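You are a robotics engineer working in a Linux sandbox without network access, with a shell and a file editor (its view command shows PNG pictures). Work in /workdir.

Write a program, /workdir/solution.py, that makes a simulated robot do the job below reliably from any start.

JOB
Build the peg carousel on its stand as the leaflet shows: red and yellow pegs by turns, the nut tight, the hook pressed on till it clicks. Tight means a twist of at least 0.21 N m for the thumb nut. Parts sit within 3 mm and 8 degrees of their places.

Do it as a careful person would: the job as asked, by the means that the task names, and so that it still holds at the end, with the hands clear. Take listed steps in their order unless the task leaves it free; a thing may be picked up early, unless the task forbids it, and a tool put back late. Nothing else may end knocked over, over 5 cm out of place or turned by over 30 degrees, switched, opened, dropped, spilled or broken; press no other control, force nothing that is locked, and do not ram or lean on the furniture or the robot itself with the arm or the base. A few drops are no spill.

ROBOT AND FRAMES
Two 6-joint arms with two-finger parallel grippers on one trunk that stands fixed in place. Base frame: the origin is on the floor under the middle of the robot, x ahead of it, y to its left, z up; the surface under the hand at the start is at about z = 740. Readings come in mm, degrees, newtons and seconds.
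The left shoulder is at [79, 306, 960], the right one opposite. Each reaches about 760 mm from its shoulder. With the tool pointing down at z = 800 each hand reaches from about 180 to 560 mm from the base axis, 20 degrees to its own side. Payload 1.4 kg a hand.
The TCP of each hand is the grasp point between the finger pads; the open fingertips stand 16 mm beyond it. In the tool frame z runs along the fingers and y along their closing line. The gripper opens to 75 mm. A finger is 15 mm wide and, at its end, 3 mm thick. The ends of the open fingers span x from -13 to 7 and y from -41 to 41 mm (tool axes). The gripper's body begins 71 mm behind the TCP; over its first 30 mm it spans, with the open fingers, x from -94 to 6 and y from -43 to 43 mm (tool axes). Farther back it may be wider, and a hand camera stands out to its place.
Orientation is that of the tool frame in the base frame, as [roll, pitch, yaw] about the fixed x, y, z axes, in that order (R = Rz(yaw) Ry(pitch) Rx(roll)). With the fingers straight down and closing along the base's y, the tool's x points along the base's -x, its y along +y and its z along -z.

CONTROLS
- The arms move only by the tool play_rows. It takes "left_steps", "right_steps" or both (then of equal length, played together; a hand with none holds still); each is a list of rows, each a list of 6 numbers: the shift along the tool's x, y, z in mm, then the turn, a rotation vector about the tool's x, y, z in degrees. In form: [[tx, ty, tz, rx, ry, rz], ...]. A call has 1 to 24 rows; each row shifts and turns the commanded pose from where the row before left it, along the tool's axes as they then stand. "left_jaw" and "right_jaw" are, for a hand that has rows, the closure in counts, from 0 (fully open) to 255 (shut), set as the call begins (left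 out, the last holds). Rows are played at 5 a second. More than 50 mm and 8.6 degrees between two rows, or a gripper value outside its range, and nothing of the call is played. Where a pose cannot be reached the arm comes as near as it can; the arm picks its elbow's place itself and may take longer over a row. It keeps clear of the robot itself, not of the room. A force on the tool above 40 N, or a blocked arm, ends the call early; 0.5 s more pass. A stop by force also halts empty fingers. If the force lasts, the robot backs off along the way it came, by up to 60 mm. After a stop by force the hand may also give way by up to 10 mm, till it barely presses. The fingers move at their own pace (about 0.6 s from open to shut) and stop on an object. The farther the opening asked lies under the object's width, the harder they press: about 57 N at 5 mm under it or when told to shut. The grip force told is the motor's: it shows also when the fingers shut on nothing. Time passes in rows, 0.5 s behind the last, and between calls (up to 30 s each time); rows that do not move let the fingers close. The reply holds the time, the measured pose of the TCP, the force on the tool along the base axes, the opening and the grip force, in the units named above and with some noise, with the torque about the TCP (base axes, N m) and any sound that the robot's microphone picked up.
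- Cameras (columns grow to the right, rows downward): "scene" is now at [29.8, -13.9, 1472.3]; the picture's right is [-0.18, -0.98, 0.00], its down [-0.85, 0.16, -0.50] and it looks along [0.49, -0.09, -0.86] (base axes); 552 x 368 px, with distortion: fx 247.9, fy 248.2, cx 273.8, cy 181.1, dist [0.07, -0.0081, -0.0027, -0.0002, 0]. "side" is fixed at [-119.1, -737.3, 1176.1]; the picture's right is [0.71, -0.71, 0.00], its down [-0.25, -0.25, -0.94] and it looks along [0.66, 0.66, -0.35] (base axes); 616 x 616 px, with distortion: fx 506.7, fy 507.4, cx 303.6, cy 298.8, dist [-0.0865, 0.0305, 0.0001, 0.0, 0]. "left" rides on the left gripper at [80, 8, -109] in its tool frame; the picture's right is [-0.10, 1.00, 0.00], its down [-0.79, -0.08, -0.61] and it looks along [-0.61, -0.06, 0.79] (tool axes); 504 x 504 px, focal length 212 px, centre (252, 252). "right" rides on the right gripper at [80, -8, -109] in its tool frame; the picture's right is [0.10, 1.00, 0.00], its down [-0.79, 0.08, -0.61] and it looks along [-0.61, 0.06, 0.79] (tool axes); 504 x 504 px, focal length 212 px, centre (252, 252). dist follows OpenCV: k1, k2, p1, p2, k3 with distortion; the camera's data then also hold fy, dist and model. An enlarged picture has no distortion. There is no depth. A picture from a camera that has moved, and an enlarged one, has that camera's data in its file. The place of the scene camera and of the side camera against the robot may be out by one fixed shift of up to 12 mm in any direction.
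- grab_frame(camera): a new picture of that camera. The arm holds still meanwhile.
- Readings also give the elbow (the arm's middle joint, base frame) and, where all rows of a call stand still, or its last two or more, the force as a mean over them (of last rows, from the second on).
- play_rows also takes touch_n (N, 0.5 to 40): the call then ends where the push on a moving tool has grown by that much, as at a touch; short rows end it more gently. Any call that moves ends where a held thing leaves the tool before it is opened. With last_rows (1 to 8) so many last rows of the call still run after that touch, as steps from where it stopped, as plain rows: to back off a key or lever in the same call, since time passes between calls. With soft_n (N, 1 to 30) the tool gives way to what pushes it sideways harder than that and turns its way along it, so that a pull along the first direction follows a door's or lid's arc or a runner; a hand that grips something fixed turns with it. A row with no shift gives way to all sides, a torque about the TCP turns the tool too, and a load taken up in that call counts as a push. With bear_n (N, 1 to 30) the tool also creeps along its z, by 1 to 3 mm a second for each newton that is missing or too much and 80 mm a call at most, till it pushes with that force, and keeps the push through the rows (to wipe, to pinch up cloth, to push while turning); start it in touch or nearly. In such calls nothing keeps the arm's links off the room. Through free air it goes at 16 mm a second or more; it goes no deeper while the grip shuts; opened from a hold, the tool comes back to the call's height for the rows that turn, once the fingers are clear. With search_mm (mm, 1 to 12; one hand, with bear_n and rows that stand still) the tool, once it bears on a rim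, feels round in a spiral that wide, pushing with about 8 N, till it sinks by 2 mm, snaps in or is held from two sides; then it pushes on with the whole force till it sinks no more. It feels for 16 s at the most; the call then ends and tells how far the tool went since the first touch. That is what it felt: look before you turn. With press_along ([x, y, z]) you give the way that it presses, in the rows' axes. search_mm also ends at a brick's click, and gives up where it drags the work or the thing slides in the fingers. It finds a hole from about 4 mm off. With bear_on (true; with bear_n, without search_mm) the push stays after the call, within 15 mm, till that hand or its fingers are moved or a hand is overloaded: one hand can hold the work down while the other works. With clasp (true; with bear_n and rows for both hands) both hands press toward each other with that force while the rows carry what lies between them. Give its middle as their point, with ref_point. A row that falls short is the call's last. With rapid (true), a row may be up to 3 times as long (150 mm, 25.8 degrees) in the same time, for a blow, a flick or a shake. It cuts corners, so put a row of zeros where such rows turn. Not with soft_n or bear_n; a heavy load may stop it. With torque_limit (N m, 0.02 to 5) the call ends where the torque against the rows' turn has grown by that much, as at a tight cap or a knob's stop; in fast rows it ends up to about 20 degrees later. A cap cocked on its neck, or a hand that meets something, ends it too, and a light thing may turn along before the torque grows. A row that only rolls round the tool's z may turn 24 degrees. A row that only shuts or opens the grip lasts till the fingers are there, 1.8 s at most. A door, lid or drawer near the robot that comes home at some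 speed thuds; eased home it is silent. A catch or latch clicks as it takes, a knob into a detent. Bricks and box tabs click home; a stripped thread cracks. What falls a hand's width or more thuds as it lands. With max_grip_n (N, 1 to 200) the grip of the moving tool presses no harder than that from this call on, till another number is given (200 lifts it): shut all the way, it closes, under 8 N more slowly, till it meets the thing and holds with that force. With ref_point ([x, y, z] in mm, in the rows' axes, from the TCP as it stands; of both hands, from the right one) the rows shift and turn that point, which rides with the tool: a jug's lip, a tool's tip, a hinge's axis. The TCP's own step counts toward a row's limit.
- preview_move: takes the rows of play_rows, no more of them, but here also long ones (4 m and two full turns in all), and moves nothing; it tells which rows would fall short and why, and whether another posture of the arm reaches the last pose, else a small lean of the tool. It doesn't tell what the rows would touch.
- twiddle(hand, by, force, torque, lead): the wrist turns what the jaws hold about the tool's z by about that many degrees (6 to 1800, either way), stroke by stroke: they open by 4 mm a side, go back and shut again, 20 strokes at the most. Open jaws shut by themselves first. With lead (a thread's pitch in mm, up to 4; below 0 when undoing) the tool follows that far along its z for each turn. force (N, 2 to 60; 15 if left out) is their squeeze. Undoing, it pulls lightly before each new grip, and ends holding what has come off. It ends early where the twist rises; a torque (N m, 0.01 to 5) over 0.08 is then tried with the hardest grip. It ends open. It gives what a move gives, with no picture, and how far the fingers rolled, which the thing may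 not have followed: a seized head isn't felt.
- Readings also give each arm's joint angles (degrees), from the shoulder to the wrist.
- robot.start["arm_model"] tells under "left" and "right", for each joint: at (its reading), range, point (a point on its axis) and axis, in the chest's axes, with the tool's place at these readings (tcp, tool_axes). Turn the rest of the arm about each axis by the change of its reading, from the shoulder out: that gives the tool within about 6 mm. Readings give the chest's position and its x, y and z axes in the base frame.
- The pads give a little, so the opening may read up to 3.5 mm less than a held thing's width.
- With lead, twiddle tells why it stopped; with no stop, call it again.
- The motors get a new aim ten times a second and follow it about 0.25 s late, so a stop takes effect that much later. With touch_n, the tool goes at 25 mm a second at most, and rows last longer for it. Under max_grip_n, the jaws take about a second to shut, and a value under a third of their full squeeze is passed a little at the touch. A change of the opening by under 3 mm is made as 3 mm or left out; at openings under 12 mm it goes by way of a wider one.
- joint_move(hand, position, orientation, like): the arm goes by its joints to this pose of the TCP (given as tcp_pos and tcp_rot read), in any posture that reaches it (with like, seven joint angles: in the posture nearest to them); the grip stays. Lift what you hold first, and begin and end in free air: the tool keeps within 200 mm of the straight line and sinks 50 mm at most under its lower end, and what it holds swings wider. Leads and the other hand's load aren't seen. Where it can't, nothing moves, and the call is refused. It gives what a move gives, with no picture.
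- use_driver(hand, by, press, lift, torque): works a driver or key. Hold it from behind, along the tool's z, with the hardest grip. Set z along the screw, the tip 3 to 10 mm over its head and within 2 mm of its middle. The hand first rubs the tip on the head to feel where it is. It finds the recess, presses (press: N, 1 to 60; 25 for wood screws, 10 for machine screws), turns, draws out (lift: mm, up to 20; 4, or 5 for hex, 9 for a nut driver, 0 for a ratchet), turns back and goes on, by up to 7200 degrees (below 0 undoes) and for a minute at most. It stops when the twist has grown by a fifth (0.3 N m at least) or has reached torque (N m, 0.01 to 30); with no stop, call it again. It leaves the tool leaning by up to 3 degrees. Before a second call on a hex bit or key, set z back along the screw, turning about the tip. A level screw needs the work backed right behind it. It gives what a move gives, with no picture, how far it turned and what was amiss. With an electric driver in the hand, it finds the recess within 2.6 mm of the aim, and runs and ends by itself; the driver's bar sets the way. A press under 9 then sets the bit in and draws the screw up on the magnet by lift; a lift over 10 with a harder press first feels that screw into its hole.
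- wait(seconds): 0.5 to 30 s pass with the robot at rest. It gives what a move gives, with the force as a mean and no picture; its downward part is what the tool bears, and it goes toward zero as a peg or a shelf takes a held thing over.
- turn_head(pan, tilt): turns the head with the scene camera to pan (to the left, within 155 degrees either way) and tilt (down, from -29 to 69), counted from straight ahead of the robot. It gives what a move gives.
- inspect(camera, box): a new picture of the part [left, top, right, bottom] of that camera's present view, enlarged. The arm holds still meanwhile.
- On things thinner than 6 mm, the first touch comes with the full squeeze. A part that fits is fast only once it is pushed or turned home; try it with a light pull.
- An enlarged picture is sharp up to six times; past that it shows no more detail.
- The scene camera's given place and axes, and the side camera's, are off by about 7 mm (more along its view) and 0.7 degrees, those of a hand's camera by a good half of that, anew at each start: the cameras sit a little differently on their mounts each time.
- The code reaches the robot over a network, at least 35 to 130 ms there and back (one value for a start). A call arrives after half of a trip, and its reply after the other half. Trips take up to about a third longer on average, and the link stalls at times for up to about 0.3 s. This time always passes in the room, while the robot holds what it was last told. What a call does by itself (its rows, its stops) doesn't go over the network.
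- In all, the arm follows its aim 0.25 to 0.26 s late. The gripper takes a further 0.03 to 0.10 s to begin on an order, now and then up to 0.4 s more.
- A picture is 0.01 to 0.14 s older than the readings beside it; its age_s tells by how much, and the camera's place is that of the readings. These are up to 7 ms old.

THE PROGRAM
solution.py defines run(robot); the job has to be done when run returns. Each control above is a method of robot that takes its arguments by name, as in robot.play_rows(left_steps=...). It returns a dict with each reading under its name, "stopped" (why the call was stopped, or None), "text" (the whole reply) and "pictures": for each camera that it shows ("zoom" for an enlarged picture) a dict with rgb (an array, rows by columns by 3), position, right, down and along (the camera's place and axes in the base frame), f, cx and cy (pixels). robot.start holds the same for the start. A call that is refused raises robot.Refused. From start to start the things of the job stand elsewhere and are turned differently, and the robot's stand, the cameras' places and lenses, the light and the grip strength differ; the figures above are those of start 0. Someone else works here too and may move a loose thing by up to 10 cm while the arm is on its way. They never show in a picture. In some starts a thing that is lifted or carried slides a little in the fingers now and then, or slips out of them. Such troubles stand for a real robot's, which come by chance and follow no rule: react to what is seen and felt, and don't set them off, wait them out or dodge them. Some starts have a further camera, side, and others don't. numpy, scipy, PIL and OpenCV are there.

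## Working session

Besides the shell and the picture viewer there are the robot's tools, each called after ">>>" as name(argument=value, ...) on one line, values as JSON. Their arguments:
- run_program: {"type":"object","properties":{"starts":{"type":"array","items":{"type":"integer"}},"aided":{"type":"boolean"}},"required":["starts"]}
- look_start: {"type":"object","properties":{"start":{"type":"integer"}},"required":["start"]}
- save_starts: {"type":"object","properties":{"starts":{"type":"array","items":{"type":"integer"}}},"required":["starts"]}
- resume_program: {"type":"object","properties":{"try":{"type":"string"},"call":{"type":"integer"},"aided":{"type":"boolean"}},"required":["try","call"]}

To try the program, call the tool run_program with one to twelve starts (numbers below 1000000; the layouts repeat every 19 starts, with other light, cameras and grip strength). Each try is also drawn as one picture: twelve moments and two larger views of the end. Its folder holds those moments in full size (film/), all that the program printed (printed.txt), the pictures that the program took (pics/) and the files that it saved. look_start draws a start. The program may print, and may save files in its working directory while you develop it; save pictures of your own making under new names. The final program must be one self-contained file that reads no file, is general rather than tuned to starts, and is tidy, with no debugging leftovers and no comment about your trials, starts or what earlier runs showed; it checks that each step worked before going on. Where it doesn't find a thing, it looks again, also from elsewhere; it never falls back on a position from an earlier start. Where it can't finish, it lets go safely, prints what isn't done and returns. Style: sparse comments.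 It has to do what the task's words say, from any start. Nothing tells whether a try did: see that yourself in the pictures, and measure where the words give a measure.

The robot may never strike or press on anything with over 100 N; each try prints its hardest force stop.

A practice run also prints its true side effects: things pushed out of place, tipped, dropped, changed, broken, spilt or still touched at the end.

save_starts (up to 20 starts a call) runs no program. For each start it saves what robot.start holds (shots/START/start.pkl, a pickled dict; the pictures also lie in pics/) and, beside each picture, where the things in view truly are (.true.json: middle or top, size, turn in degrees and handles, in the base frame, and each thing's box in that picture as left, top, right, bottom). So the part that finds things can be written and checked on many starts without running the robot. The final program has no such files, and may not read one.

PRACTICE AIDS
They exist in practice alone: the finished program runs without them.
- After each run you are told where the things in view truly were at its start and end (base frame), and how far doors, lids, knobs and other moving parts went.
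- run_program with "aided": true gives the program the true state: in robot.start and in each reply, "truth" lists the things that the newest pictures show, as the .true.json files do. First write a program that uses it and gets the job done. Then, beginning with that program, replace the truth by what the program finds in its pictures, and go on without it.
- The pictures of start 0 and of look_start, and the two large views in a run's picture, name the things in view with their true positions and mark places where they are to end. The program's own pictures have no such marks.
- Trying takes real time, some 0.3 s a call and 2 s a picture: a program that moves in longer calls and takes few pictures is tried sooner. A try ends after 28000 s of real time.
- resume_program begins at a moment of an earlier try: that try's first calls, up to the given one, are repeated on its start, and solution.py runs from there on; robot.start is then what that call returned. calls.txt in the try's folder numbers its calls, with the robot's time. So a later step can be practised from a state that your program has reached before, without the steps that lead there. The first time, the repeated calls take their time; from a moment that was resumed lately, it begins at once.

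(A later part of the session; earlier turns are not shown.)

```bash
cd /workdir; cat src/d_vision.py src/e_arm.py
```

```text
# ---------------------------------------------------------------- pictures and edge fitting

def ramp(x, zero, one):
    return np.clip((x - zero) / (one - zero), 0, 1)


def camera_pose(picture):
    u, _, vt = np.linalg.svd(np.c_[picture['right'], picture['down'], picture['along']])
    return pose(u @ vt, picture['position'])


class View:
    """A picture without distortion, with its camera's pose T in the kit frame."""

    def __init__(self, picture, T, gains=(1, 1, 1), blind=()):
        self.rgb, self.f, self.T, self.blind = picture['rgb'], picture['f'], T, list(blind)
        self.c = np.array([picture['cx'], picture['cy']]) - 0.5
        self.h, self.w = self.rgb.shape[:2]
        self.image = cv2.GaussianBlur(self.rgb.astype(np.float32), (0, 0), 0.7)
        self.balance(gains)

    def balance(self, gains):
        self.gains, self.maps = np.asarray(gains, np.float32), {}

    def project(self, C):
        return self.f * C[..., :2] / np.maximum(C[..., 2:], 1.0) + self.c

    def pixel(self, P):
        return self.project(apply(inv(self.T), P))

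    def inside(self, uv, margin=3):
        return (uv > margin).all(-1) & (uv[..., 0] < self.w - 1 - margin) & (uv[..., 1] < self.h - 1 - margin)

    def ray(self, uv):
        d = (np.asarray(uv, float) - self.c) / self.f
        return np.concatenate([d, np.ones(d.shape[:-1] + (1,))], -1) @ self.T[:3, :3].T

    def on_plane(self, uv, z):
        d = self.ray(uv)
        return self.T[:3, 3] + d * ((z - self.T[2, 3]) / np.minimum(d[..., 2:], -1e-3))

    def mat_colours(self):
        """The colours at a grid of places on the mat that no hand hides."""
        P = np.array([[x, y, 0] for x in np.linspace(*MAT_X, 42)[2:-2] for y in np.linspace(*MAT_Y, 90)[2:-2]])
        C = apply(inv(self.T), P)
        C = C[(C[:, 2] > 30) & self.inside(self.project(C))]
        C = C[~self.blocked(C)]
        u, v = np.round(self.project(C)).astype(int).T
        colours = self.image[v, u]
        return colours[np.ptp(colours * self.gains, axis=1) < 0.27 * colours.max(1)]

    def blocked(self, C, grow=1.5):
        """Which points (camera frame) the things that ride with the camera hide."""
        hidden = np.zeros(len(C), bool)
        for shape, M in self.blind:
            Mi = inv(M)
            hidden |= shape.hides(apply(Mi, C), Mi[:3, 3], grow)
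        return hidden

    def share(self, colour):
        """How much each pixel looks like a material, from 0 to 1."""
        if 'hsv' not in self.maps:
            clipped = ramp(self.image.min(2, keepdims=True), 215, 250)
            hsv = cv2.cvtColor(self.image * (self.gains + (1 - self.gains) * clipped), cv2.COLOR_RGB2HSV)
            mat = self.mat_colours()
            level = np.percentile(mat.mean(1), 45) if len(mat) > 12 else 115.0
            self.maps['hsv'] = hsv[..., 0], hsv[..., 1], hsv[..., 2], level
        if colour not in self.maps:
            h, s, v, level = self.maps['hsv']
            neutral = ramp(s, 0.24, 0.14)
            self.maps[colour] = {
                TEAL: lambda: ramp(np.abs(h - 182), 38, 26) * ramp(s, 0.2, 0.42),
                RED: lambda: ramp(np.abs(wrap(h)), 17, 11) * ramp(s, 0.3, 0.5),
                YELLOW: lambda: ramp(h, 38, 43) * ramp(h + 50 * s, 65, 72) * ramp(h, 80, 70) * ramp(s, 0.19, 0.26),
                WOOD: lambda: ramp(h, 14, 22) * ramp(h + 50 * s, 72, 65) * ramp(s + ramp(v, 190, 225) * 0.1, 0.2, 0.3),
                WHITE: lambda: ramp(s - ramp(v, 1.6 * level, 2 * level) * 0.03, 0.135, 0.085)
                * ramp(v, min(1.15 * level, 200), min(1.45 * level, 230)),
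                BLACK: lambda: ramp(s, 0.45, 0.3) * (0.75 * ramp(v / level, 0.92, 0.68) + 0.25 * ramp(v / level, 0.5, 0.38)),
                DARK: lambda: ramp(s, 0.45, 0.3) * ramp(v, 1.1 * level, 0.8 * level),
                MAT: lambda: neutral * ramp(v, 1.5 * level, 1.25 * level),
                PLAIN: lambda: np.ones_like(v),
            }[colour]().astype(np.float32)
        return self.maps[colour]


def sample(image, uv):
    uv = uv.astype(np.float32)
    return cv2.remap(image, uv[..., 0], uv[..., 1], cv2.INTER_LINEAR, borderMode=cv2.BORDER_REPLICATE)


def visible_edges(view, shape, T, others=(), most=500):
    """Indices of the shape's edge points that the view should show, and which of them are on its outline."""
    M = inv(view.T) @ T
    eye = inv(M)[:3, 3]
    ray = unit(eye - shape.P)
    a, b = (ray * shape.n1).sum(1), (ray * shape.n2).sum(1)
    rim = (a * b < 0) | (shape.flat & (shape.colour == MAT))
    C = apply(M, shape.P)
    k = np.flatnonzero(((a * b < 0) | (shape.sharp & (a > 0.08) & (b > 0.08))) & (C[:, 2] > 25)
                       & view.inside(view.project(C)))
    seen = np.minimum(shape.spacing[k] * view.f / C[k, 2] * np.linalg.norm(np.cross(ray[k], shape.tangent[k]), axis=1), 6)
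    k = k[np.diff(np.floor(np.cumsum(seen) / max(2.0, seen.sum() / (1.4 * most))), prepend=0) > 0]
    k = k[~shape.hides(shape.P[k], eye, -0.05)]
    k = k[~view.blocked(C[k])]
    for other, To in others:
        N = inv(To) @ T
        P, e = apply(N, shape.P[k]), apply(N, eye)
        if len(k) and near_segment(other.centre, P.mean(0), e) < other.radius + np.ptp(P, axis=0).max():
            k = k[~other.hides(P, e, 0.0 if other in (STAND, HUB) else 0.3)]
    return k, rim[k]


def near_segment(p, a, b):
    t = np.clip((p - a) @ (b - a) / max((b - a) @ (b - a), 1e-9), 0, 1)
    return np.linalg.norm(a + t * (b - a) - p)


class Matches:
    """For edge points of a shape, the likeliest picture edges across them."""

    def __init__(self, view, shape, T, seen, reach):
        k, self.rim = seen
        self.view, self.P, self.reach = view, shape.P[k], reach
        self.empty = len(k) < 4
        if self.empty:
            return
        M = inv(view.T) @ T
        self.uv = view.project(apply(M, self.P))
        t = unit(view.project(apply(M, self.P + 0.1 * shape.tangent[k])) - self.uv)
        n = np.c_[-t[:, 1], t[:, 0]]
        out = view.project(apply(M, self.P + 0.1 * shape.outward[k])) - self.uv
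        self.n = n * np.where((out * n).sum(1) < 0, -1, 1)[:, None]
        step = max(0.5, reach / 16)
        pad = int(np.ceil(2.5 / step))
        s = np.arange(-round(reach / step) - pad, round(reach / step) + pad + 1) * step
        line = self.uv[:, None] + self.n[:, None] * s[:, None]
        profile = sum(sample(view.image, line + o * t[:, None]) for o in (-1.5, 0, 1.5)) / 3
        w = max(1, round(1 / step))
        slope = np.linalg.norm(np.roll(profile, -w, 1) - np.roll(profile, w, 1), axis=2) / 2
        like = np.ones_like(slope)
        for colour in np.unique(shape.colour[k]):
            rows = shape.colour[k] == colour
            like[rows] = sample(view.share(colour), line[rows])
        inner, outer = np.roll(like, pad, 1), np.roll(like, -pad, 1)
        fits = np.where(self.rim[:, None], (0.12 + 0.88 * inner) * (1 - 0.55 * outer), 0.7 * (0.1 + 0.9 * inner * outer))
        before, after = np.roll(slope, 1, 1), np.roll(slope, -1, 1)
        strength = fits * ramp(slope, 2.5, 12) * (0.6 + 0.4 * ramp(slope, 12, 45)) * ((slope >= before) & (slope > after))
        strength[:, :pad] = strength[:, -pad:] = 0
        place = s + step * np.clip(0.5 * (before - after) / np.minimum(before - 2 * slope + after, -1e-6), -1, 1)
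        best = np.argsort(-strength * np.exp(-0.5 * (s / reach) ** 2), axis=1)[:, :3]
        self.offsets, self.strengths = np.take_along_axis(place, best, 1), np.take_along_axis(strength, best, 1)

    def residuals(self, M, scale):
        """Points in the camera frame, their pixel gradients, residuals and weights for the camera-from-shape pose M."""
        C = apply(M, self.P)
        d = self.offsets - ((self.view.project(C) - self.uv) * self.n).sum(1)[:, None]
        w = self.strengths / (1 + (d / scale) ** 2) ** 2
        best = w.argmax(1)[:, None]
        g = self.view.f * self.n / C[:, 2:]
        g = np.c_[g, -(g * C[:, :2]).sum(1) / C[:, 2]]
        return C, g, np.take_along_axis(d, best, 1)[:, 0], np.take_along_axis(w, best, 1)[:, 0]

    def tally(self, M):
        """How many outline points there are, and how many outline and inner points have an edge close by."""
        if self.empty:
            return np.zeros(3)
        met = np.minimum(self.residuals(M, 1.5)[3] / 0.4, 1)
        return np.array([self.rim.sum(), met[self.rim].sum(), met[~self.rim].sum()])


def spread(shift, turn, axes=np.eye(3)):
    """Information matrix of independent errors in place (mm) and turn (degrees) along some axes."""
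    R = np.kron(np.eye(2), axes[:3, :3])
    return R @ np.diag(1 / np.r_[np.broadcast_to(shift, 3), np.broadcast_to(turn, 3)].astype(float) ** 2) @ R.T


def nudged(T, x, pivot):
    return shifted(turned(T, from_vec(x)[:3, :3], pivot), x[:3])


def offset_from(T, T0, point):
    """Shift of a point of T and turn, against T0, in the outer frame's axes."""
    return np.r_[apply(T, point) - apply(T0, point), to_vec(T @ inv(T0))[3:]]


def solve_pose(groups, T, point, priors, scales, edge_error):
    """Gauss-Newton on a pose T. groups(T) yields matches, their camera-from-shape pose, the camera's pose and a sign."""
    H = np.eye(6) * 1e-6
    for scale in scales:
        pivot = apply(T, point)
        H, b = np.eye(6) * 1e-6, np.zeros(6)
        for T0, info in priors:
            H, b = H + info, b - info @ offset_from(T, T0, point)
        for m, M, camera, sign in groups(T):
            if m.empty:
                continue
            C, g, d, w = m.residuals(M, scale)
            g = sign * g @ camera[:3, :3].T
            J = np.c_[g, np.radians(np.cross(apply(camera, C) - pivot, g))]
            w = w / (edge_error * max(scale, 0.8)) ** 2
            H, b = H + J.T @ (J * w[:, None]), b + J.T @ (w * d)
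        T = nudged(T, np.linalg.solve(H, b), pivot)
    return T, H


def scales_for(reach):
    return np.maximum(np.array([0.8, 0.6, 0.4, 0.3, 0.25]) * reach, 0.7)


def fit_body(views, shape, T, priors, reaches, others=()):
    """Fit a shape's pose to views. Returns the pose, its information matrix and the support of outline and inner edges."""
    for reach in reaches:
        found = [Matches(v, shape, T, visible_edges(v, shape, T, others, 300), reach) for v in views]
        T, H = solve_pose(lambda X: [(m, inv(m.view.T) @ X, m.view.T, 1) for m in found],
                          T, shape.centre, priors, scales_for(reach), 3.0)
    tally = sum(m.tally(inv(m.view.T) @ T) for m in found)
    return T, H, tally[1:] / max(tally[0], 12)


def fit_camera(view, bodies, others, point, priors, reaches):
    """Fit a view's camera pose to bodies of known pose. Returns its information matrix and the edge support."""
    for reach in reaches:
        found = [(Matches(view, s, T, visible_edges(view, s, T, [b for b in bodies if b[0] is not s] + list(others),
                                                    700 if s is STAND else 250), reach), T) for s, T in bodies]
        view.T, H = solve_pose(lambda X: [(m, inv(X) @ T, X, -1) for m, T in found],
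                               view.T, point, priors, scales_for(reach), 3.0)
    tally = sum(m.tally(inv(view.T) @ T) for m, T in found)
    return H, tally[1] / max(tally[0], 1), tally[0]


def silhouette(view, shape, T, origin=(0, 0), size=None, scale=1.0):
    """The shape's mask in a window of the view."""
    mask = np.zeros(size or (view.h, view.w), np.uint8)
    M = inv(view.T) @ T
    for s in shape.solids:
        C = apply(M, s.points)
        if C[:, 2].min() > 5:
            uv = (view.project(C) + 0.5 - origin) * scale - 0.5
            cv2.fillConvexPoly(mask, cv2.convexHull(np.round(np.clip(uv, -4000, 4000) * 8).astype(np.int32)), 1, shift=3)
    return mask


# ---------------------------------------------------------------- one arm: calibration and motion

DEAD_BAND = np.array([0.28, 0.95, 0.5, 0.45, 0.44, 0.42])
LEAST_STEP = np.array([0.02, 0.04, 0.04, 0.05, 0.05, 0.1])
LOCAL_ERROR = np.array([1.0, 1.0, 1.0, 0.3, 0.3, 0.3])


class Calibration:
    """A Kalman filter on the joints' zeros, a shift of the base and an error that is local to a posture."""

    def __init__(self, hand):
        self.hand, self.last = hand, None
        self.x = np.zeros(15)
        self.P = np.diag(np.r_[1.0, 1.2, 1.2, 2.2, 2.0, 2.2, 12, 12, 9, LOCAL_ERROR] ** 2)
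        # The readings are best in the middle of the work space, so the shift goes with the zeros.
        middle = np.array([0, 25, 85, 65, 0, 0.0])
        link = np.eye(15)
        link[6:9, :6] = -self.jacobian(middle, np.eye(4))[:3, :6]
        self.P = link @ self.P @ link.T

    def tool(self, q, kit, x=None):
        x = self.x if x is None else x
        T = fk(self.hand, q + x[:6])
        T = pose(from_vec(x[9:])[:3, :3] @ T[..., :3, :3], T[..., :3, 3] + x[6:9] + x[9:12])
        return inv(kit) @ T

    def joints(self, T, kit):
        T, x = kit @ T, self.x
        return ik(self.hand, pose(from_vec(x[9:])[:3, :3].T @ T[..., :3, :3], T[..., :3, 3] - x[6:9] - x[9:12]), x[:6])

    def jacobian(self, q, kit):
        T = self.tool(q, kit)
        return np.array([offset_from(self.tool(q, kit, self.x + d), T, np.zeros(3)) for d in np.eye(15) * 0.01]).T * 100

    def expect(self, q, kit):
        """The covariance of the tool's pose at a posture."""
        if self.last is not None:
            keep = np.r_[np.ones(9), np.full(6, np.exp(-np.abs(q - self.last) @ [8, 8, 6, 4, 3, 2] / 250))]
            self.x = self.x * keep
            self.P = self.P * np.outer(keep, keep) + np.diag((1 - keep ** 2) * np.r_[np.zeros(9), LOCAL_ERROR ** 2])
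        self.P = self.P + np.diag(np.r_[np.zeros(9), 0.15 * LOCAL_ERROR] ** 2)
        self.last = q
        J = self.jacobian(q, kit)
        return J @ self.P @ J.T

    def learn(self, q, kit, T, info):
        """Take in a tool pose that was fitted with the expected covariance as its prior."""
        J = self.jacobian(q, kit)
        S = J @ self.P @ J.T
        gain = self.P @ J.T @ np.linalg.inv(S)
        for _ in range(2):
            self.x = self.x + gain @ offset_from(T, self.tool(q, kit), np.zeros(3))
        self.P = self.P - gain @ (S - np.linalg.inv(info)) @ gain.T


class Arm:
    """Poses are true ones in the kit frame; q and aim are as the robot reads and commands them."""

    def __init__(self, rig, hand):
        self.rig, self.hand, self.cal = rig, hand, Calibration(hand)
        self.read(rig.reply)
        self.aim = read_pose(rig.reply, hand)
        self.mount = inv(self.aim) @ camera_pose(rig.reply['pictures'][hand])
        self.lag = np.array([-DEAD_BAND, DEAD_BAND])
        self.held, self.grip, self.gains = None, None, np.ones(3)

    def read(self, reply):
        self.q = ik(self.hand, read_pose(reply, self.hand))[0]
        self.width = reply[self.hand + '_width']
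        self.force = np.array(reply[self.hand + '_contact_force'])

    def tool(self, q=None):
        return self.cal.tool(self.q if q is None else q, self.rig.kit)

    def joints(self, T):
        return self.cal.joints(T, self.rig.kit)

    def play(self, aims, **options):
        """Play joint aims as rows. Returns why the robot stopped, if it did."""
        rows = []
        for T in fk(self.hand, np.array(aims)):
            v = to_vec(inv(self.aim) @ T)
            count = int(max(np.linalg.norm(v[:3]) / 48, np.linalg.norm(v[3:]) / 8.3)) + 1
            for X in blend(self.aim, T, np.arange(1, count + 1) / count):
                v = to_vec(inv(self.aim) @ X)
                rows.append([round(float(a), 1) for a in v[:3]] + [round(float(a), 2) for a in v[3:]])
                self.aim = self.aim @ from_vec(rows[-1])
        for first in range(0, len(rows), 24):
            stopped = self.rig.call('play_rows', **{self.hand + '_steps': rows[first:first + 24]}, **options)['stopped']
            if stopped:
                self.aim = fk(self.hand, self.q)
                return stopped

    def follow(self, path, trust=1.0, **options):
        """Go along joint positions, with each joint's aim ahead by its friction."""
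        start, ahead = self.q, ik(self.hand, self.aim)[0] - self.q
        at, aims = start.copy(), []
        way = np.zeros(6)
        moving = np.abs(np.array(path) - start).max(0) > LEAST_STEP
        for q in path:
            step = moving & (np.abs(q - at) > LEAST_STEP)
            way, at = np.where(step, np.sign(q - at), way), np.where(step, q, at)
            lag = np.where(way > 0, self.lag[1], self.lag[0])
            taut = ahead / lag > 0.6
            aims.append(np.where(way == 0, start + 0.6 * ahead,
                                 q + np.where(taut & (np.abs(q - start) < 0.5), ahead, trust * lag)))
        stopped = self.play(aims, **options)
        if not stopped and not options:
            seen = ik(self.hand, self.aim)[0] - self.q
            for side, sign in enumerate((-1, 1)):
                moved = (way == sign) & ((self.q - start) * sign > 0.15)
                new = sign * np.clip(sign * seen, 0.4 * DEAD_BAND, 1.6 * DEAD_BAND)
                self.lag[side] += np.where(moved, 0.3 * (new - self.lag[side]), 0)
        return stopped

    def line(self, T, step=6.0, **options):
        """Go straight to a pose."""
        now = self.tool()
        far, turn = gap(now, T)
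        count = int(max(far / step, turn / step * 2)) + 1
        return self.follow(self.joints(blend(now, T, np.arange(1, count + 1) / count))[0], **options)

    def settle(self, T, point=(0, 0, 0), near=(0.5, 0.5, 0.7), lean=0.8, tries=8):
        """Bring a point of the tool to where it is at pose T. Returns the error left, in tolerances."""
        scale = np.r_[near, lean, lean, lean]
        for n in range(tries + 1):
            error = offset_from(T, self.tool(), point) / scale
            if np.abs(error).max() < 1 or n == tries:
                return np.abs(error).max()
            J = np.array([offset_from(self.tool(self.q + d), self.tool(), point) for d in np.eye(6) * 0.01]).T * 100
            J = J / scale[:, None]
            turn = np.linalg.solve(J.T @ J + np.eye(6) * 0.5, J.T @ error)
            if self.follow([self.q + turn], trust=0.8):
                return np.inf

    def jaw(self, opening, force=200):
        counts = int(np.clip(round(255 * (1 - opening / 75)), 0, 255))
        return self.rig.call('play_rows', **{self.hand + '_steps': [[0] * 6], self.hand + '_jaw': counts}, max_grip_n=force)


class Rig:
    """The robot, with its latest readings."""

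    def __init__(self, robot):
        self.robot, self.reply, self.kit = robot, robot.start, np.eye(4)
        self.arms = {hand: Arm(self, hand) for hand in HANDS}

    def call(self, name, **arguments):
        self.reply = getattr(self.robot, name)(**arguments)
        if 'left_tcp_pos' in self.reply:
            for arm in self.arms.values():
                arm.read(self.reply)
        return self.reply

    def picture(self, camera, box=None):
        if box is None:
            return self.call('grab_frame', camera=camera)['pictures'][camera]
        return self.call('inspect', camera=camera, box=[int(v) for v in box])['pictures']['zoom']
```

```bash
cd /workdir; cat src/f_find.py src/g_room.py
```

```text
# ---------------------------------------------------------------- finding things in pictures

ORIGIN, STILL = np.zeros(3), np.eye(4)
WORK_X, WORK_Y = (-215.0, 300.0), (-530.0, 530.0)
COLOURS = {'arm': WHITE, 'red': RED, 'yellow': YELLOW, 'cover': TEAL, 'nut': BLACK, 'hook': TEAL}
COUNTS = {'cover': 1, 'hook': 1, 'red': 3, 'yellow': 3, 'nut': 1, 'arm': 6}


def resting(kind, R):
    """The pose in which a part turned by R has its middle over the origin and touches z = 0."""
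    shape = SHAPES[kind]
    return pose(R, [*-(R @ shape.centre)[:2], -(shape.corners @ R[2]).min()])


def rest_poses(kind):
    """The ways in which a part lies on a flat top, each with the turn after which it looks the same."""
    upright, upturned = np.eye(3), rot(EX, 180)
    peg = [(upright, 180), (rot(EY, 96), 360), (rot(EX, 97), 360), (upturned, 180)]
    arm = [(rot(EY, slope) @ rot(EX, roll), 360) for roll, slope in ((0, 5.3), (90, -2.9), (-90, -2.9), (180, 0))]
    ways = {'arm': arm,
            'red': peg, 'yellow': peg, 'cover': [(upright, 1), (upturned, 1)], 'nut': [(upright, 1), (rot(EX, 90), 180)],
            'hook': [(upright, 360), (rot(EY, 96), 360), (rot(EY, -96), 360)]}[kind]
    return [(resting(kind, R), period) for R, period in ways]


RESTS = {kind: rest_poses(kind) for kind in SHAPES}


def white_balance(view):
    mat = view.mat_colours()
    if len(mat) > 12:
        grey = np.median(mat, 0)
        view.balance(grey.mean() / grey)
    return view.gains


def blobs(mask, least):
    count, labels, stats, _ = cv2.connectedComponentsWithStats(mask.astype(np.uint8))
    return [(labels == n, stats[n]) for n in np.argsort(-stats[:, 4]) if n and stats[n, 4] >= least]


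def disc(radius):
    return cv2.getStructuringElement(cv2.MORPH_ELLIPSE, (2 * int(radius) + 1,) * 2)


def find_kit(picture, top):
    """The kit's pose in the base frame from a wide picture, or None. top is the likely height of the mat."""
    camera = camera_pose(picture)
    view = View(picture, camera)
    grey = view.image[(view.image.min(2) > 60) & (view.image.max(2) < 240)].mean(0)
    view.balance((grey.mean() / grey) ** 0.6)
    places = []
    teal = cv2.morphologyEx(cv2.morphologyEx(view.share(TEAL), cv2.MORPH_CLOSE, disc(2)), cv2.MORPH_OPEN, disc(view.f / 55))
    for mask, _ in blobs(teal > 0.4, 60):
        P = view.on_plane(np.argwhere(mask)[:, ::-1], top + HUB_TOP - 4)
        if np.hypot(*P.mean(0)[:2]) < 1000:
            places.append((np.abs(P.std(0)[:2] - 23).sum(), P.mean(0)))
    for yaw in sorted(range(-176, 180, 8), key=abs):
        for _, place in sorted(places, key=lambda p: p[0])[:4]:
            view = View(picture, inv(pose(rot(EZ, yaw), [*place[:2], top])) @ camera)
            white_balance(view)
            centre = inv(view.T)[:3, 3]
            _, support, count = fit_camera(view, [(STAND, STILL), (HUB, STILL)], [], centre,
                                           [(view.T, spread(8, [0.7, 0.7, 6]))], [8, 5, 3, 2])
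            if support > 0.5 and count > 150:
                kit = camera @ inv(view.T)
                return pose(rot(EZ, np.degrees(np.arctan2(kit[1, 0], kit[0, 0]))), kit[:3, 3])


def mosaic(wide, tiles, f=1000.0):
    """Enlarged pictures joined into one, with the exposure of the wide picture."""
    spans = [(np.array([[0, 0], t['rgb'].shape[1::-1]]) - [t['cx'], t['cy']]) / t['f'] * f for t in tiles]
    low = np.min(spans, (0, 1))
    size = tuple(int(v) for v in np.max(spans, (0, 1)) - low)

    def laid(picture, image):
        s = f / picture['f']
        shift = (0.5 - np.array([picture['cx'], picture['cy']])) * s - low - 0.5
        return cv2.warpAffine(image, np.c_[np.eye(2) * s, shift], size).astype(np.float32)

    rough = laid(wide, wide['rgb'])
    total, weight = rough * 1e-4, np.full(rough.shape[:2], 1e-4, np.float32)
    for tile in tiles:
        rows, columns = (np.minimum(np.arange(n), np.arange(n)[::-1]) for n in tile['rgb'].shape[:2])
        share = laid(tile, ramp(np.minimum.outer(rows, columns), 1, 26).astype(np.float32))
        image = laid(tile, tile['rgb'])
        a, b = rough[::3, ::3][share[::3, ::3] > 0.5], image[::3, ::3][share[::3, ::3] > 0.5]
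        plain = (b.max(1) < 235) & (a.min(1) > 30)
        total += image * np.median(a[plain] / np.maximum(b[plain], 1), 0) * share[..., None]
        weight += share
    return dict(wide, rgb=total / weight[..., None], f=f, cx=-low[0], cy=-low[1])


def outline_on_table(view, mask):
    return view.on_plane(cv2.convexHull(cv2.findNonZero(mask.astype(np.uint8)))[:, 0], TABLE_Z)


def area_mask(view, x, y, z):
    return silhouette(view, Shape([Solid(block(x, y, z), PLAIN)], step=100), STILL) > 0


def find_clutter(view):
    """The leaflet and other large things on the table as rough solids, and the pixels that they cover."""
    px = view.f / np.linalg.norm(view.T[:3, 3])
    table = area_mask(view, (WORK_X[0] + 15, 450), (-590, 590), (TABLE_Z, TABLE_Z + 1))
    table &= ~area_mask(view, MAT_X, MAT_Y, (TABLE_Z, 0))
    plain = np.median(view.image[table], 0)
    tint = np.linalg.norm(unit(view.image) - unit(plain), axis=2)
    card = cv2.morphologyEx(((view.share(WHITE) > 0.5) & table).astype(np.uint8), cv2.MORPH_CLOSE, disc(3 * px))
    for contour in cv2.findContours(card, cv2.RETR_EXTERNAL, cv2.CHAIN_APPROX_SIMPLE)[0]:
        cv2.drawContours(card, [contour], -1, 1, -1)
    solids, covered = [], np.zeros_like(card)

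    def cover(mask):
        cv2.fillConvexPoly(covered, cv2.convexHull(cv2.findNonZero(mask.astype(np.uint8))), 1)

    for mask, _ in blobs(cv2.morphologyEx(card, cv2.MORPH_OPEN, np.ones((int(28 * px),) * 2, np.uint8)), 5000 * px * px):
        P = outline_on_table(view, mask)
        sides = np.roll(P, -1, 0) - P
        n = np.argmax(np.linalg.norm(sides, axis=1) * ((P + sides / 2)[:, 0] < P[:, 0].mean()))
        along = unit(sides[n])
        back = np.cross(along, EZ) * np.sign(along[1])
        reach = (P[np.abs((P - P[n]) @ back) < 25] - P[n]) @ along
        solids.append(Solid([P[n] + along * a + back * b + EZ * z for a in (reach.min() - 4, reach.max() + 4)
                             for b, z in ((-5, 0), (150, 0), (150, 270), (55, 270))], PLAIN))
        cover(mask)
    other = ((tint > 0.13) & (view.share(TEAL) < 0.1) & table & (covered == 0)).astype(np.uint8)
    other = cv2.morphologyEx(cv2.morphologyEx(other, cv2.MORPH_CLOSE, disc(3 * px)), cv2.MORPH_OPEN, disc(16 * px))
    for mask, _ in blobs(other, 3000 * px * px):
        P = outline_on_table(view, mask)
        solids.append(Solid(np.r_[P, P.mean(0) + 0.85 * (P - P.mean(0)) + 110 * EZ], PLAIN))
        cover(mask)
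    return solids, cv2.dilate(covered, disc(3 * px)) > 0


class Part:
    """A part with its pose and that pose's information matrix."""

    def __init__(self, kind, T, info):
        self.kind, self.shape, self.T, self.info = kind, SHAPES[kind], T, info
        self.place, self.tries, self.avoid = None, 0, 0.0

    @property
    def body(self):
        return self.shape, self.T

    @property
    def centre(self):
        return apply(self.T, self.shape.centre)


def evidence(view, colour, ignored):
    """Per pixel: 1 for this colour, -1 for background, near 0 for what may hide a part."""
    share = view.share(colour)
    hiding = np.max([view.share(c) for c in (WOOD, TEAL, RED, YELLOW, WHITE) if c != colour], 0)
    return np.where(ignored, -0.15, share - (1 - share) * (1 - 0.85 * hiding)).astype(np.float32)


def window(view, centre, radius):
    """Corner and size of the part of the view that shows a ball, and the pixels to a millimetre there."""
    C = apply(inv(view.T), centre)
    px = view.f / max(C[2], 30)
    half = radius * px * np.linalg.norm(C) / max(C[2], 30)
    low = np.clip(view.project(C) - half, 0, [view.w - 2, view.h - 2]).astype(int)
    high = np.clip(view.project(C) + half, low + 2, [view.w, view.h]).astype(int)
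    return low, high - low, px


def covered(view, weight, shape, T):
    """The evidence under a part's outline in square millimetres, and its mean."""
    low, size, px = window(view, apply(T, shape.centre), shape.radius + 2)
    mask = silhouette(view, shape, T, low, tuple(size[::-1])) > 0
    values = weight[low[1]:low[1] + size[1], low[0]:low[0] + size[0]][mask]
    return values.sum() / px ** 2, values.mean() if len(values) else -1.0


def guesses(view, kind, weight, spot):
    """Resting poses near a spot on the mat whose outlines cover the most evidence, the best first."""
    shape, found = SHAPES[kind], []
    low, size, px = window(view, spot, 2 * shape.radius + 15)
    scale = min(1.0, 0.6 / px)
    patch = cv2.resize(weight[low[1]:low[1] + size[1], low[0]:low[0] + size[0]], None, fx=scale, fy=scale,
                       interpolation=cv2.INTER_AREA)
    rests = RESTS[kind]
    if kind == 'arm':
        rests = [(resting(kind, rot(EY, slope) @ T[:3, :3]), period) for T, period in rests for slope in (-11, 0, 9)]
    for way, (rest, period) in enumerate(rests):
        height = apply(rest, shape.centre)[2]
        middle = view.on_plane(view.pixel(spot), height)
        for yaw in range(0, period, 5 if kind == 'arm' else 10):
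            T = pose(rot(EZ, yaw), [*middle[:2], 0]) @ rest
            mask = silhouette(view, shape, T, low, patch.shape, scale)
            x, y, w, h = cv2.boundingRect(mask)
            if w:
                _, best, _, at = cv2.minMaxLoc(cv2.matchTemplate(patch, mask[y:y + h, x:x + w].astype(np.float32), cv2.TM_CCORR))
                moved = view.on_plane(view.pixel(middle) + (np.array(at) - [x, y]) / scale, height)
                found.append((best, way, yaw, shifted(T, moved - middle)))
    found.sort(key=lambda f: -f[0])
    kept = []
    for f in found:
        if f[0] > 0.6 * found[0][0] and all(f[1] != g[1] or abs(wrap(f[2] - g[2])) > 20 for g in kept):
            kept.append(f)
    return [f[3] for f in kept[:10]]


def floor_height(P):
    on_mat = (P[..., 0] > MAT_X[0]) & (P[..., 0] < MAT_X[1]) & (np.abs(P[..., 1]) < MAT_Y[1])
    return np.where(on_mat, 0.0, TABLE_Z)


def to_rest(shape, T, ray):
    """Slide a part along the line of sight until it lies on something. Returns the pose and how far it sinks in."""
    steps = np.arange(-24, 25, 0.5)
    P = apply(T, shape.P[::3]) + steps[:, None, None] * ray
    room = (P[..., 2] - floor_height(P)).min(1)
    for s in STAND.solids:
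        near = ((P > s.low - 1) & (P < s.high + 1)).all(-1)
        depth = np.full(near.shape, 9.0)
        depth[near] = s.depth(P[near])
        room = np.minimum(room, depth.min(1))
    n = np.flatnonzero(room >= min(room.max() - 0.2, -0.4))[-1]
    return shifted(T, steps[n] * ray), max(0.0, -room[n])


def best_pose(view, kind, weight, starts, others):
    """Of some starting poses, the one that fits best: its worth, the mean evidence, the edge support and the part."""
    shape, results = SHAPES[kind], []
    for start in starts:
        px = window(view, apply(start, shape.centre), 1)[2]
        reaches = np.clip(np.array([5, 3, 2]) * px, 2.5, 24)
        T, _, _ = fit_body([view], shape, start, [(start, spread([8, 8, 1], [3, 3, 10]))], reaches[:2], others)
        T, _ = to_rest(shape, T, unit(apply(T, shape.centre) - view.T[:3, 3]))
        T, info, support = fit_body([view], shape, T, [(T, spread([8, 8, 2.5], 6))], reaches[1:], others)
        area, mean = covered(view, weight, shape, T)
        likely = 0.8 if T[2, 2] < -0.5 else 1.0
        results.append((max(area, 0) * (0.5 + support.sum()) * likely, mean, support[0], Part(kind, T, info)))
    return max(results, key=lambda r: r[0], default=(0, 0, 0, None))


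def find_parts(view, kind, count, known, ignored):
    """Up to count more parts of a kind, besides the known bodies, outside the ignored pixels."""
    colour, found = COLOURS[kind], []
    px = view.f / np.linalg.norm(view.T[:3, 3])
    ignored = ignored.copy()

    def explain(shape, T):
        ignored[cv2.dilate(silhouette(view, shape, T), disc(1.5 * px + 0.5)) > 0] = True

    for shape, T in known:
        if (shape.colour == colour).any():
            explain(shape, T)
    tried = np.zeros_like(ignored)
    for _ in range(count + 6):
        weight = evidence(view, colour, ignored)
        solid = cv2.morphologyEx(((weight > 0.7) & ~tried).astype(np.uint8), cv2.MORPH_OPEN, disc(1.5 * px))
        spots = blobs(solid, 25 * px * px)
        if not spots or len(found) == count:
            break
        mask = spots[0][0]
        spot = view.on_plane(np.argwhere(mask).mean(0)[::-1], 10)
        _, mean, support, part = best_pose(view, kind, weight, guesses(view, kind, weight, spot),
                                           list(known) + [p.body for p in found])
        if part and mean > 0.25 and support > (0.65 if kind == 'nut' else 0.5):
            part.seen = mean, support
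            found.append(part)
            explain(*part.body)
        else:
            tried |= mask
    return found


# ---------------------------------------------------------------- room to move

class Field:
    """The distance to some convex pieces, kept on a grid."""

    def __init__(self, solids, step, reach=22.0):
        self.step = step
        self.low = np.min([s.low for s in solids], 0) - reach - step
        self.size = ((np.max([s.high for s in solids], 0) + reach + step - self.low) / step).astype(int) + 2
        self.grid = np.full(self.size, reach, np.float32)
        for s in solids:
            a, b = self.cell(s.low - reach), self.cell(s.high + reach) + 1
            P = np.moveaxis(np.mgrid[a[0]:b[0], a[1]:b[1], a[2]:b[2]], 0, -1) * step + self.low
            outside = np.linalg.norm(P - np.clip(P, s.low, s.high), axis=-1)
            depth = np.array([s.depth(layer) for layer in P])
            part = self.grid[a[0]:b[0], a[1]:b[1], a[2]:b[2]]
            np.minimum(part, np.where(outside > 0, np.maximum(depth, outside), depth), out=part)

    def cell(self, P):
        return np.clip((P - self.low.astype(np.float32)) / np.float32(self.step) + 0.5, 0, self.size - 1.0).astype(np.int32)

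    def at(self, P):
        i = self.cell(P)
        return self.grid[i[..., 0], i[..., 1], i[..., 2]]


def skin(solids, spacing):
    """Points spread over the edges and faces of convex pieces."""
    edges, faces = [], []
    for s in solids:
        for i, j, *_ in s.edges:
            edges.append(np.linspace(s.points[i], s.points[j], int(np.linalg.norm(s.points[i] - s.points[j]) / spacing * 2) + 2))
        P = np.stack(np.meshgrid(*(np.arange(a + spacing / 2, b, 1.5 * spacing) for a, b in zip(s.low, s.high))), -1).reshape(-1, 3)
        out = P @ s.planes[:, :3].T + s.planes[:, 3]
        near = np.flatnonzero((out.max(1) < 0) & (out.max(1) > -1.5 * spacing))
        faces.append(P[near] - out[near].max(1)[:, None] * s.planes[out[near].argmax(1), :3])
    P = np.concatenate([s.points for s in solids] + edges + faces)
    return P[np.unique(np.floor(P / spacing), axis=0, return_index=True)[1]]


FINGER_FIELD, BODY_FIELD = Field(FINGERS[1].solids, 1.0), Field(PALM.solids + CAMERA.solids, 3.0, 30.0)
FIELDS = {kind: Field(shape.solids, 1.0, 16.0) for kind, shape in SHAPES.items()}
SKINS = {shape: skin(shape.solids, 3.5 if shape in (STAND, HUB) else 2.5) for shape in (STAND, HUB, *SHAPES.values())}
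FINGER_SKIN, BODY_SKIN = skin(FINGERS[1].solids, 4.0), skin(PALM.solids + CAMERA.solids, 10.0)
FINGER_CORNERS, BODY_CORNERS = FINGERS[1].corners, np.r_[PALM.corners, CAMERA.corners]
PLATFORM = Solid(block((-100, 155), (-440, 440), (700, 895)), PLAIN)
BODY_MARGIN = 5.0


def both_fingers(P, opening):
    P = P + np.multiply.outer(np.asarray(opening, float) / 2, EY)[..., None, :]
    return np.concatenate([P, P * [1, -1, 1]], -2)


def least(field, T, cloud, corners, fold=None):
    """For each pose of a field, its least distance to a cloud of points (x, y, z, margin)."""
    span = apply(T, corners).reshape(-1, 3)
    cloud = cloud[((cloud[:, :3] > span.min(0) - 25) & (cloud[:, :3] < span.max(0) + 25)).all(1)].astype(np.float32)
    room, back = np.full(len(T), 99.0), inv(T).astype(np.float32)
    if len(cloud):
        chunk = max(1, 200000 // len(cloud))
        for n in range(0, len(T), chunk):
            P = cloud[:, :3] @ np.swapaxes(back[n:n + chunk, :3, :3], 1, 2) + back[n:n + chunk, None, :3, 3]
            if fold is not None:
                P[..., 1] = np.abs(P[..., 1]) - fold[n:n + chunk, None]
            room[n:n + chunk] = (field.at(P) - cloud[:, 3]).min(1)
    return room


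def gripper_room(T, opening, cloud):
    """The gripper's least distance to a cloud, for each of its poses."""
    half = np.broadcast_to(np.asarray(opening, np.float32) / 2, len(T))
    return np.minimum(least(FINGER_FIELD, T, cloud, both_fingers(FINGER_CORNERS, 2 * half.max()), half),
                      least(BODY_FIELD, T, cloud[::2], BODY_CORNERS) - BODY_MARGIN)


def part_room(kind, T, cloud):
    return least(FIELDS[kind], T, cloud, block(*zip(SHAPES[kind].low, SHAPES[kind].high)))


def floor_room(T, opening):
    """The gripper's height over the mat or the table."""
    P = np.concatenate([apply(T, both_fingers(FINGER_CORNERS, np.broadcast_to(opening, len(T)))),
                        apply(T, BODY_CORNERS) - BODY_MARGIN * EZ], 1)
    return (P[..., 2] - floor_height(P)).min(1)


def marked(P, margin=0.0):
    return np.c_[P, np.full(len(P), margin)]


def cloud_of(bodies, margin=0.0):
    return marked(np.concatenate([apply(T, SKINS[shape]) for shape, T in bodies]), margin)


def gripper_cloud(T, opening):
    return np.r_[marked(apply(T, both_fingers(FINGER_SKIN, opening)), 1.0), marked(apply(T, BODY_SKIN), 5.0)]


class World:
    """What is known of the things on the table, in the kit frame."""

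    def __init__(self, kit, clutter):
        self.parts, self.hub, self.kit = [], STILL.copy(), kit
        self.clutter = clutter + [Solid(apply(inv(kit), PLATFORM.points), PLAIN)]
        rim = np.concatenate([np.linspace(a, b, 120) for a, b in zip(*(np.roll(rectangle(MAT_X, MAT_Y, 0), n, 0) for n in (0, 1)))])
        self.fixed = np.r_[cloud_of([(STAND, STILL)]), marked(rim, -1.0), marked(skin(self.clutter, 12.0), 8.0)]

    def bodies(self, *without):
        return [(STAND, STILL), (HUB, self.hub)] + [p.body for p in self.parts if p not in without and p.T is not None]

    def cloud(self, *without):
        loose = [cloud_of([p.body], 0.0 if p.place else 1.5) for p in self.parts if p not in without and p.T is not None]
        return np.concatenate([self.fixed, cloud_of([(HUB, self.hub)])] + loose)

    def move_hub(self, T):
        for p in self.parts:
            if p.place:
                p.T = T @ inv(self.hub) @ p.T
        self.hub = T

    def wrist_room(self, hand, q):
        """The room that the wrist's motors and the forearm have from large things."""
        unrolled = q * [1, 1, 1, 1, 1, 0]
        T, joints = arm_chain(hand, unrolled)
        P = np.stack([joints[..., 3, :] - 60 * T[..., :3, 0], joints[..., 2, :], joints[..., 1:3, :].mean(-2)], -2)
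        P = apply(inv(self.kit), P.reshape(-1, 3))
        return np.min([s.depth(P) for s in self.clutter], 0).reshape(*q.shape[:-1], 3).min(-1) - 45
```

```bash
cd /workdir; cat src/h_plan.py
```

```text
# ---------------------------------------------------------------- grasps and plans

LOOK_BACK, NOTHING = 55.0, np.zeros((0, 4))
NEVER, ROUGH, HOP, DETOUR = np.inf, 2.0, 1.2, 5.0
PAD = np.stack(np.meshgrid(np.linspace(-1, 1, 9), np.linspace(-1, 1, 9)), -1).reshape(-1, 2)


def grip_patches(kind):
    """Where a part can be pinched: middle, closing axis, width, long axis, half sizes, a good pad area and a cost."""
    around = [rot(EZ, a) @ EX for a in range(0, 180, 15)]
    peg = [((0, 0, 7), EX, 17, EZ, (6, 9), 100, 0), ((0, 0, 7), EY, 21, EZ, (6, 7), 100, 0),
           ((0, 0, -16), EY, 10, EZ, (12, 8), 120, 0.6), ((0, 0, -36), EY, 10, EZ, (10, 6), 100, 0.8),
           ((0, 0, -16), EX, 17, EZ, (12, 5), 100, 0.6)]
    return {
        'arm': [((x, 0, 5.8), axis, width, EX, (18, 5.2), 170, abs(x - 36) / 100)
                for x in (8, 24, 36, 48, 66) for axis, width in ((EY, 12), (EZ, 11.6))]
        + [((x, 0, 5.8), rot(EX, a) @ EY, 16.2, EX, (18, 1.5), 40, ROUGH) for x in (14, 36, 60) for a in (25, 40, 52, 65, -25, -40, -52, -65)],
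        'red': peg, 'yellow': peg,
        'cover': [((0, 0, 9.3), axis, 30, EZ, (6, 3), 55, 0) for axis in around],
        'nut': [((0, 0, 5.4), axis, 29, EZ, (5.3, 3), 50, 0) for axis in around] + [((0, 0, 5.4), EZ, 10.7, EX, (10, 10), 100, 0.5)],
        'hook': [((0, 0, 9), axis, 20, EZ, (8.5, 3), 70, 0) for axis in around]
        + [((0, 0, 74), EX, 7.3, EY, (8, 3), 80, 0.3), ((0, 5, 34), EX, 7.3, EZ, (9, 4), 80, 0.6)]}[kind]


class Grasps:
    """Tool poses in a part's frame, with the part's width there and a cost for a poor hold."""

    def __init__(self, kind):
        poses, widths, costs, rough = [], [], [], []
        for middle, axis, width, long, half, good, cost in grip_patches(kind):
            patch = middle + (PAD * half) @ [long, np.cross(axis, long)]
            for y in (axis, -axis):
                R = rot(y, np.arange(0, 360, 7.5)) @ np.c_[np.cross(y, long), y, long]
                for depth in (1.5, 4.0, 7.0, 10.5):
                    T = pose(R, middle - R @ [1 - 0.3 * depth, 0, TIP - depth])
                    P = apply(inv(T), patch)
                    inside = np.minimum(np.minimum(TIP - P[..., 2], 7 - P[..., 0]), P[..., 0] + 5 + 0.87 * (TIP - P[..., 2]))
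                    share = ramp(inside, -0.5, 1.5).mean(1) * 4 * half[0] * half[1] / good
                    poses.append(T)
                    rough.append(np.full(len(T), cost == ROUGH))
                    widths.append(np.full(len(T), float(width)))
                    costs.append(np.where(share > 0.35, cost + 3 * np.maximum(1 - share, 0) ** 2, NEVER))
        poses, widths, costs, rough = map(np.concatenate, (poses, widths, costs, rough))
        own = marked(SKINS[SHAPES[kind]][::2])
        keep = np.isfinite(costs)
        for back, gap_wide in ((0, 0), (0, 8), (20, 8), (40, 8)):
            keep[keep] = gripper_room(backed(poses[keep], back), widths[keep] + gap_wide, own) > gap_wide * 0.3 - 0.8
        self.T, self.width, self.cost, self.rough = poses[keep], widths[keep], costs[keep], rough[keep]

    def with_grip(self, T, width):
        """These grasps and one more, as it has turned out."""
        more = copy.copy(self)
        more.T, more.width, more.cost = np.r_[self.T, [T]], np.r_[self.width, width], np.r_[self.cost, 9.0]
        more.rough = np.r_[self.rough, np.abs(T[:3, 1]).max() < 0.995 and abs(T[2, 1]) > 0.1]
        return more


def backed(T, distance):
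    return shifted(T, -np.asarray(distance, float)[..., None] * T[..., :3, 2])


GRASPS = {kind: Grasps(kind) for kind in SHAPES if kind != 'yellow'}
GRASPS['yellow'] = GRASPS['red']


def places(kind):
    """The places of a kind of part on the hub: a name and the poses that count as the same."""
    def spun(p, step, phase=0):
        return pose(rot(EZ, np.arange(0.0, 360, step) + phase), p)

    if kind == 'arm':
        return {('arm', a): spun(rot(EZ, a) @ [SOCKET_RADIUS, 0, HUB_TOP], 360, a) for a in SPOKES}
    if kind in ('red', 'yellow'):
        return {(kind, a): spun(rot(EZ, a) @ [EYE_RADIUS, 0, HUB_TOP + 8], 180, a) for a in SPOKES[kind == 'yellow'::2]}
    return {(kind, 0): spun([0, 0, STACK[kind]], 15)}


EYE_RADIUS, STACK = 122.7, {'cover': 73.1, 'nut': 88.4, 'hook': 99.5}
HOVER = {'arm': 22.0, 'red': 64.0, 'yellow': 64.0, 'cover': 50.0, 'nut': 35.0, 'hook': 26.0}
PLACES = {kind: places(kind) for kind in SHAPES}
OPENINGS = (20.0, 9.0)


class Planner:
    """Finds the grasps, hands and stops that take a part to a place."""

    def __init__(self, rig, world):
        self.arms, self.world = rig.arms, world

    def reach(self, hand, T, rise=0.0):
        """The cost of a hand's posture at tool poses, also when backed off and lifted."""
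        cost = np.zeros(T.shape[:-2])
        for X, weight in ((T, 1.0), (backed(T, LOOK_BACK), 0.2), (shifted(T, rise * EZ), 0.5)):
            q, margin = self.arms[hand].joints(X)
            cost += np.where(margin > 2, weight * (1.2 * np.exp(-margin / 8) + 0.5 * np.exp((26 - np.maximum(q[..., 2], 26)) / 20)), NEVER)
            if X is T:
                cost += 0.1 * (q[..., 5] / 90) ** 2 + 0.15 * (1 + T[..., 2, 2]) / 0.25
                fine = np.isfinite(cost)
                cost[fine] += np.where(self.world.wrist_room(hand, q[fine]) > 10, 0, NEVER)
        return cost

    def access(self, T, width, cloud):
        """The cost of the tight spots on the way to tool poses, and the opening to come with."""
        cost, opening = np.full(len(T), NEVER), width + OPENINGS[0]
        for extra, price in zip(OPENINGS, (0, 0.35)):
            room = np.minimum(floor_room(T, width + extra) * 2 + 1, 8.0)
            for back in (0, 8, 20, 36, LOOK_BACK):
                todo = np.flatnonzero((room > 1.2) & (cost > price + 0.1))
                if len(todo):
                    room[todo] = np.minimum(room[todo], gripper_room(backed(T[todo], back), width[todo] + extra, cloud))
            new = np.where((room > 1.2) & (cost > price + 0.1), price + 1.5 * ((8 - room) / 7) ** 2, NEVER)
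            cost, opening = np.minimum(cost, new), np.where(new < cost, width + extra, opening)
        return cost, opening

    def route(self, part, goals, holder=None, ghosts=NOTHING):
        """The first leg of the cheapest way from where a part lies or is held to one of some goal poses."""
        grasps = GRASPS[part.kind]
        cloud = self.world.cloud(part)
        if holder:
            grasps = grasps.with_grip(holder.grip, holder.width)
            start = np.full((2, len(grasps.T)), NEVER)
            start[HANDS.index(holder.hand), -1] = 0
        else:
            here = Stops(self, grasps, part.T[None], 30, np.r_[cloud, ghosts])
            start = here.checked(0) + grasps.cost + part.avoid
        if not np.isfinite(start).any():
            return Leg(NEVER)
        end = Stops(self, grasps, goals, HOVER[part.kind], cloud, ~grasps.rough)
        cost, n, h, g = end.best(start)
        best = Leg(cost, h, g, goals[n], n)
        if cost > start.min() + HOP + 0.6:
            onward = end.cost.min(0) + grasps.cost
            spots = self.spots(part, cloud)
            middle = Stops(self, grasps, spots, 30, cloud, np.isfinite(start).any(0) | np.isfinite(onward).any(0))
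            first = (middle.cost + start).min((1, 2))
            bound = first + HOP + np.minimum((middle.cost + onward).min((1, 2)), DETOUR + (middle.cost + grasps.cost).min((1, 2)))
            for s in np.argsort(bound)[:8]:
                if bound[s] < best.cost - 0.1:
                    there = middle.checked(s)
                    h, g = np.unravel_index((start + there).argmin(), there.shape)
                    cost = start[h, g] + there[h, g] + HOP + min(end.best(there + grasps.cost)[0], DETOUR + (there + grasps.cost).min())
                    if cost < best.cost:
                        best = Leg(cost, h, g, spots[s])
        if not holder and np.isfinite(best.cost):
            best.opening = here.opening[0, best.g]
        return best

    def spots(self, part, cloud, count=120):
        """Free places on the mat where a part may be put down."""
        rng = np.random.default_rng(part.tries)
        rests = np.array([T for T, _ in RESTS[part.kind]])
        T = pose(rot(EZ, rng.uniform(0, 360, 1500)), np.c_[rng.uniform(-170, 110, 1500), rng.uniform(-370, 370, 1500), np.zeros(1500)])
        T = T @ rests[0]
        P = apply(T, block(*zip(part.shape.low, part.shape.high)))
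        T = T[(floor_height(P + [-8, 0, 0]) == 0).all(1) & (floor_height(P) == 0).all(1) & (np.linalg.norm(P[..., :2], axis=2).min(1) > 105)]
        return T[part_room(part.kind, T, cloud) > 12][:count]


class Leg:
    """A hand, a grasp, and the pose that it takes the part to; goal is None for a stop on the way."""

    def __init__(self, cost, h=0, g=0, target=None, goal=None):
        self.cost, self.hand, self.g, self.target, self.goal, self.opening = cost, HANDS[h], g, target, goal, None


class Stops:
    """The cost of each hand and grasp at some poses of a part. Obstacles are looked at only when asked for."""

    def __init__(self, planner, grasps, poses, rise, cloud, wanted=True):
        self.planner, self.grasps, self.poses, self.cloud = planner, grasps, poses, cloud
        self.cost = np.full((len(poses), 2, len(grasps.T)), NEVER, np.float32)
        self.opening = np.zeros((len(poses), len(grasps.T)), np.float32)
        n, g = np.nonzero((poses[:, 2, :3] @ grasps.T[:, :3, 2].T < 0.2) & wanted)
        T = poses[n] @ grasps.T[g]
        fine = floor_room(T, grasps.width[g] + OPENINGS[1]) > 0.1
        for h, hand in enumerate(HANDS):
            self.cost[n[fine], h, g[fine]] = planner.reach(hand, T[fine], rise)

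    def check(self, n, g):
        n, g = np.unique(np.c_[n, g][self.opening[n, g] == 0], axis=0).T
        if len(n):
            cost, self.opening[n, g] = self.planner.access(self.poses[n] @ self.grasps.T[g], self.grasps.width[g], self.cloud)
            self.cost[n, :, g] += cost[:, None]

    def checked(self, n):
        g = np.flatnonzero(np.isfinite(self.cost[n]).any(0))
        self.check(np.full(len(g), n), g)
        return self.cost[n]

    def best(self, start):
        """The least total cost, with its pose, hand and grasp."""
        for _ in range(30):
            total = (self.cost + start).ravel()
            order = np.flatnonzero(np.isfinite(total))
            if not len(order):
                break
            order = order[np.argsort(total[order])]
            n, h, g = np.unravel_index(order, self.cost.shape)
            done = self.opening[n, g] > 0
            k = done.argmax()
            if done[k] and total[order[k]] < total[order[0]] + 0.15:
                return total[order[k]], n[k], h[k], g[k]
            self.check(n[~done][:80], g[~done][:80])
        total = np.where(self.opening[:, None] > 0, self.cost + start, NEVER)
        return (total.min(), *np.unravel_index(total.argmin(), total.shape))
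```

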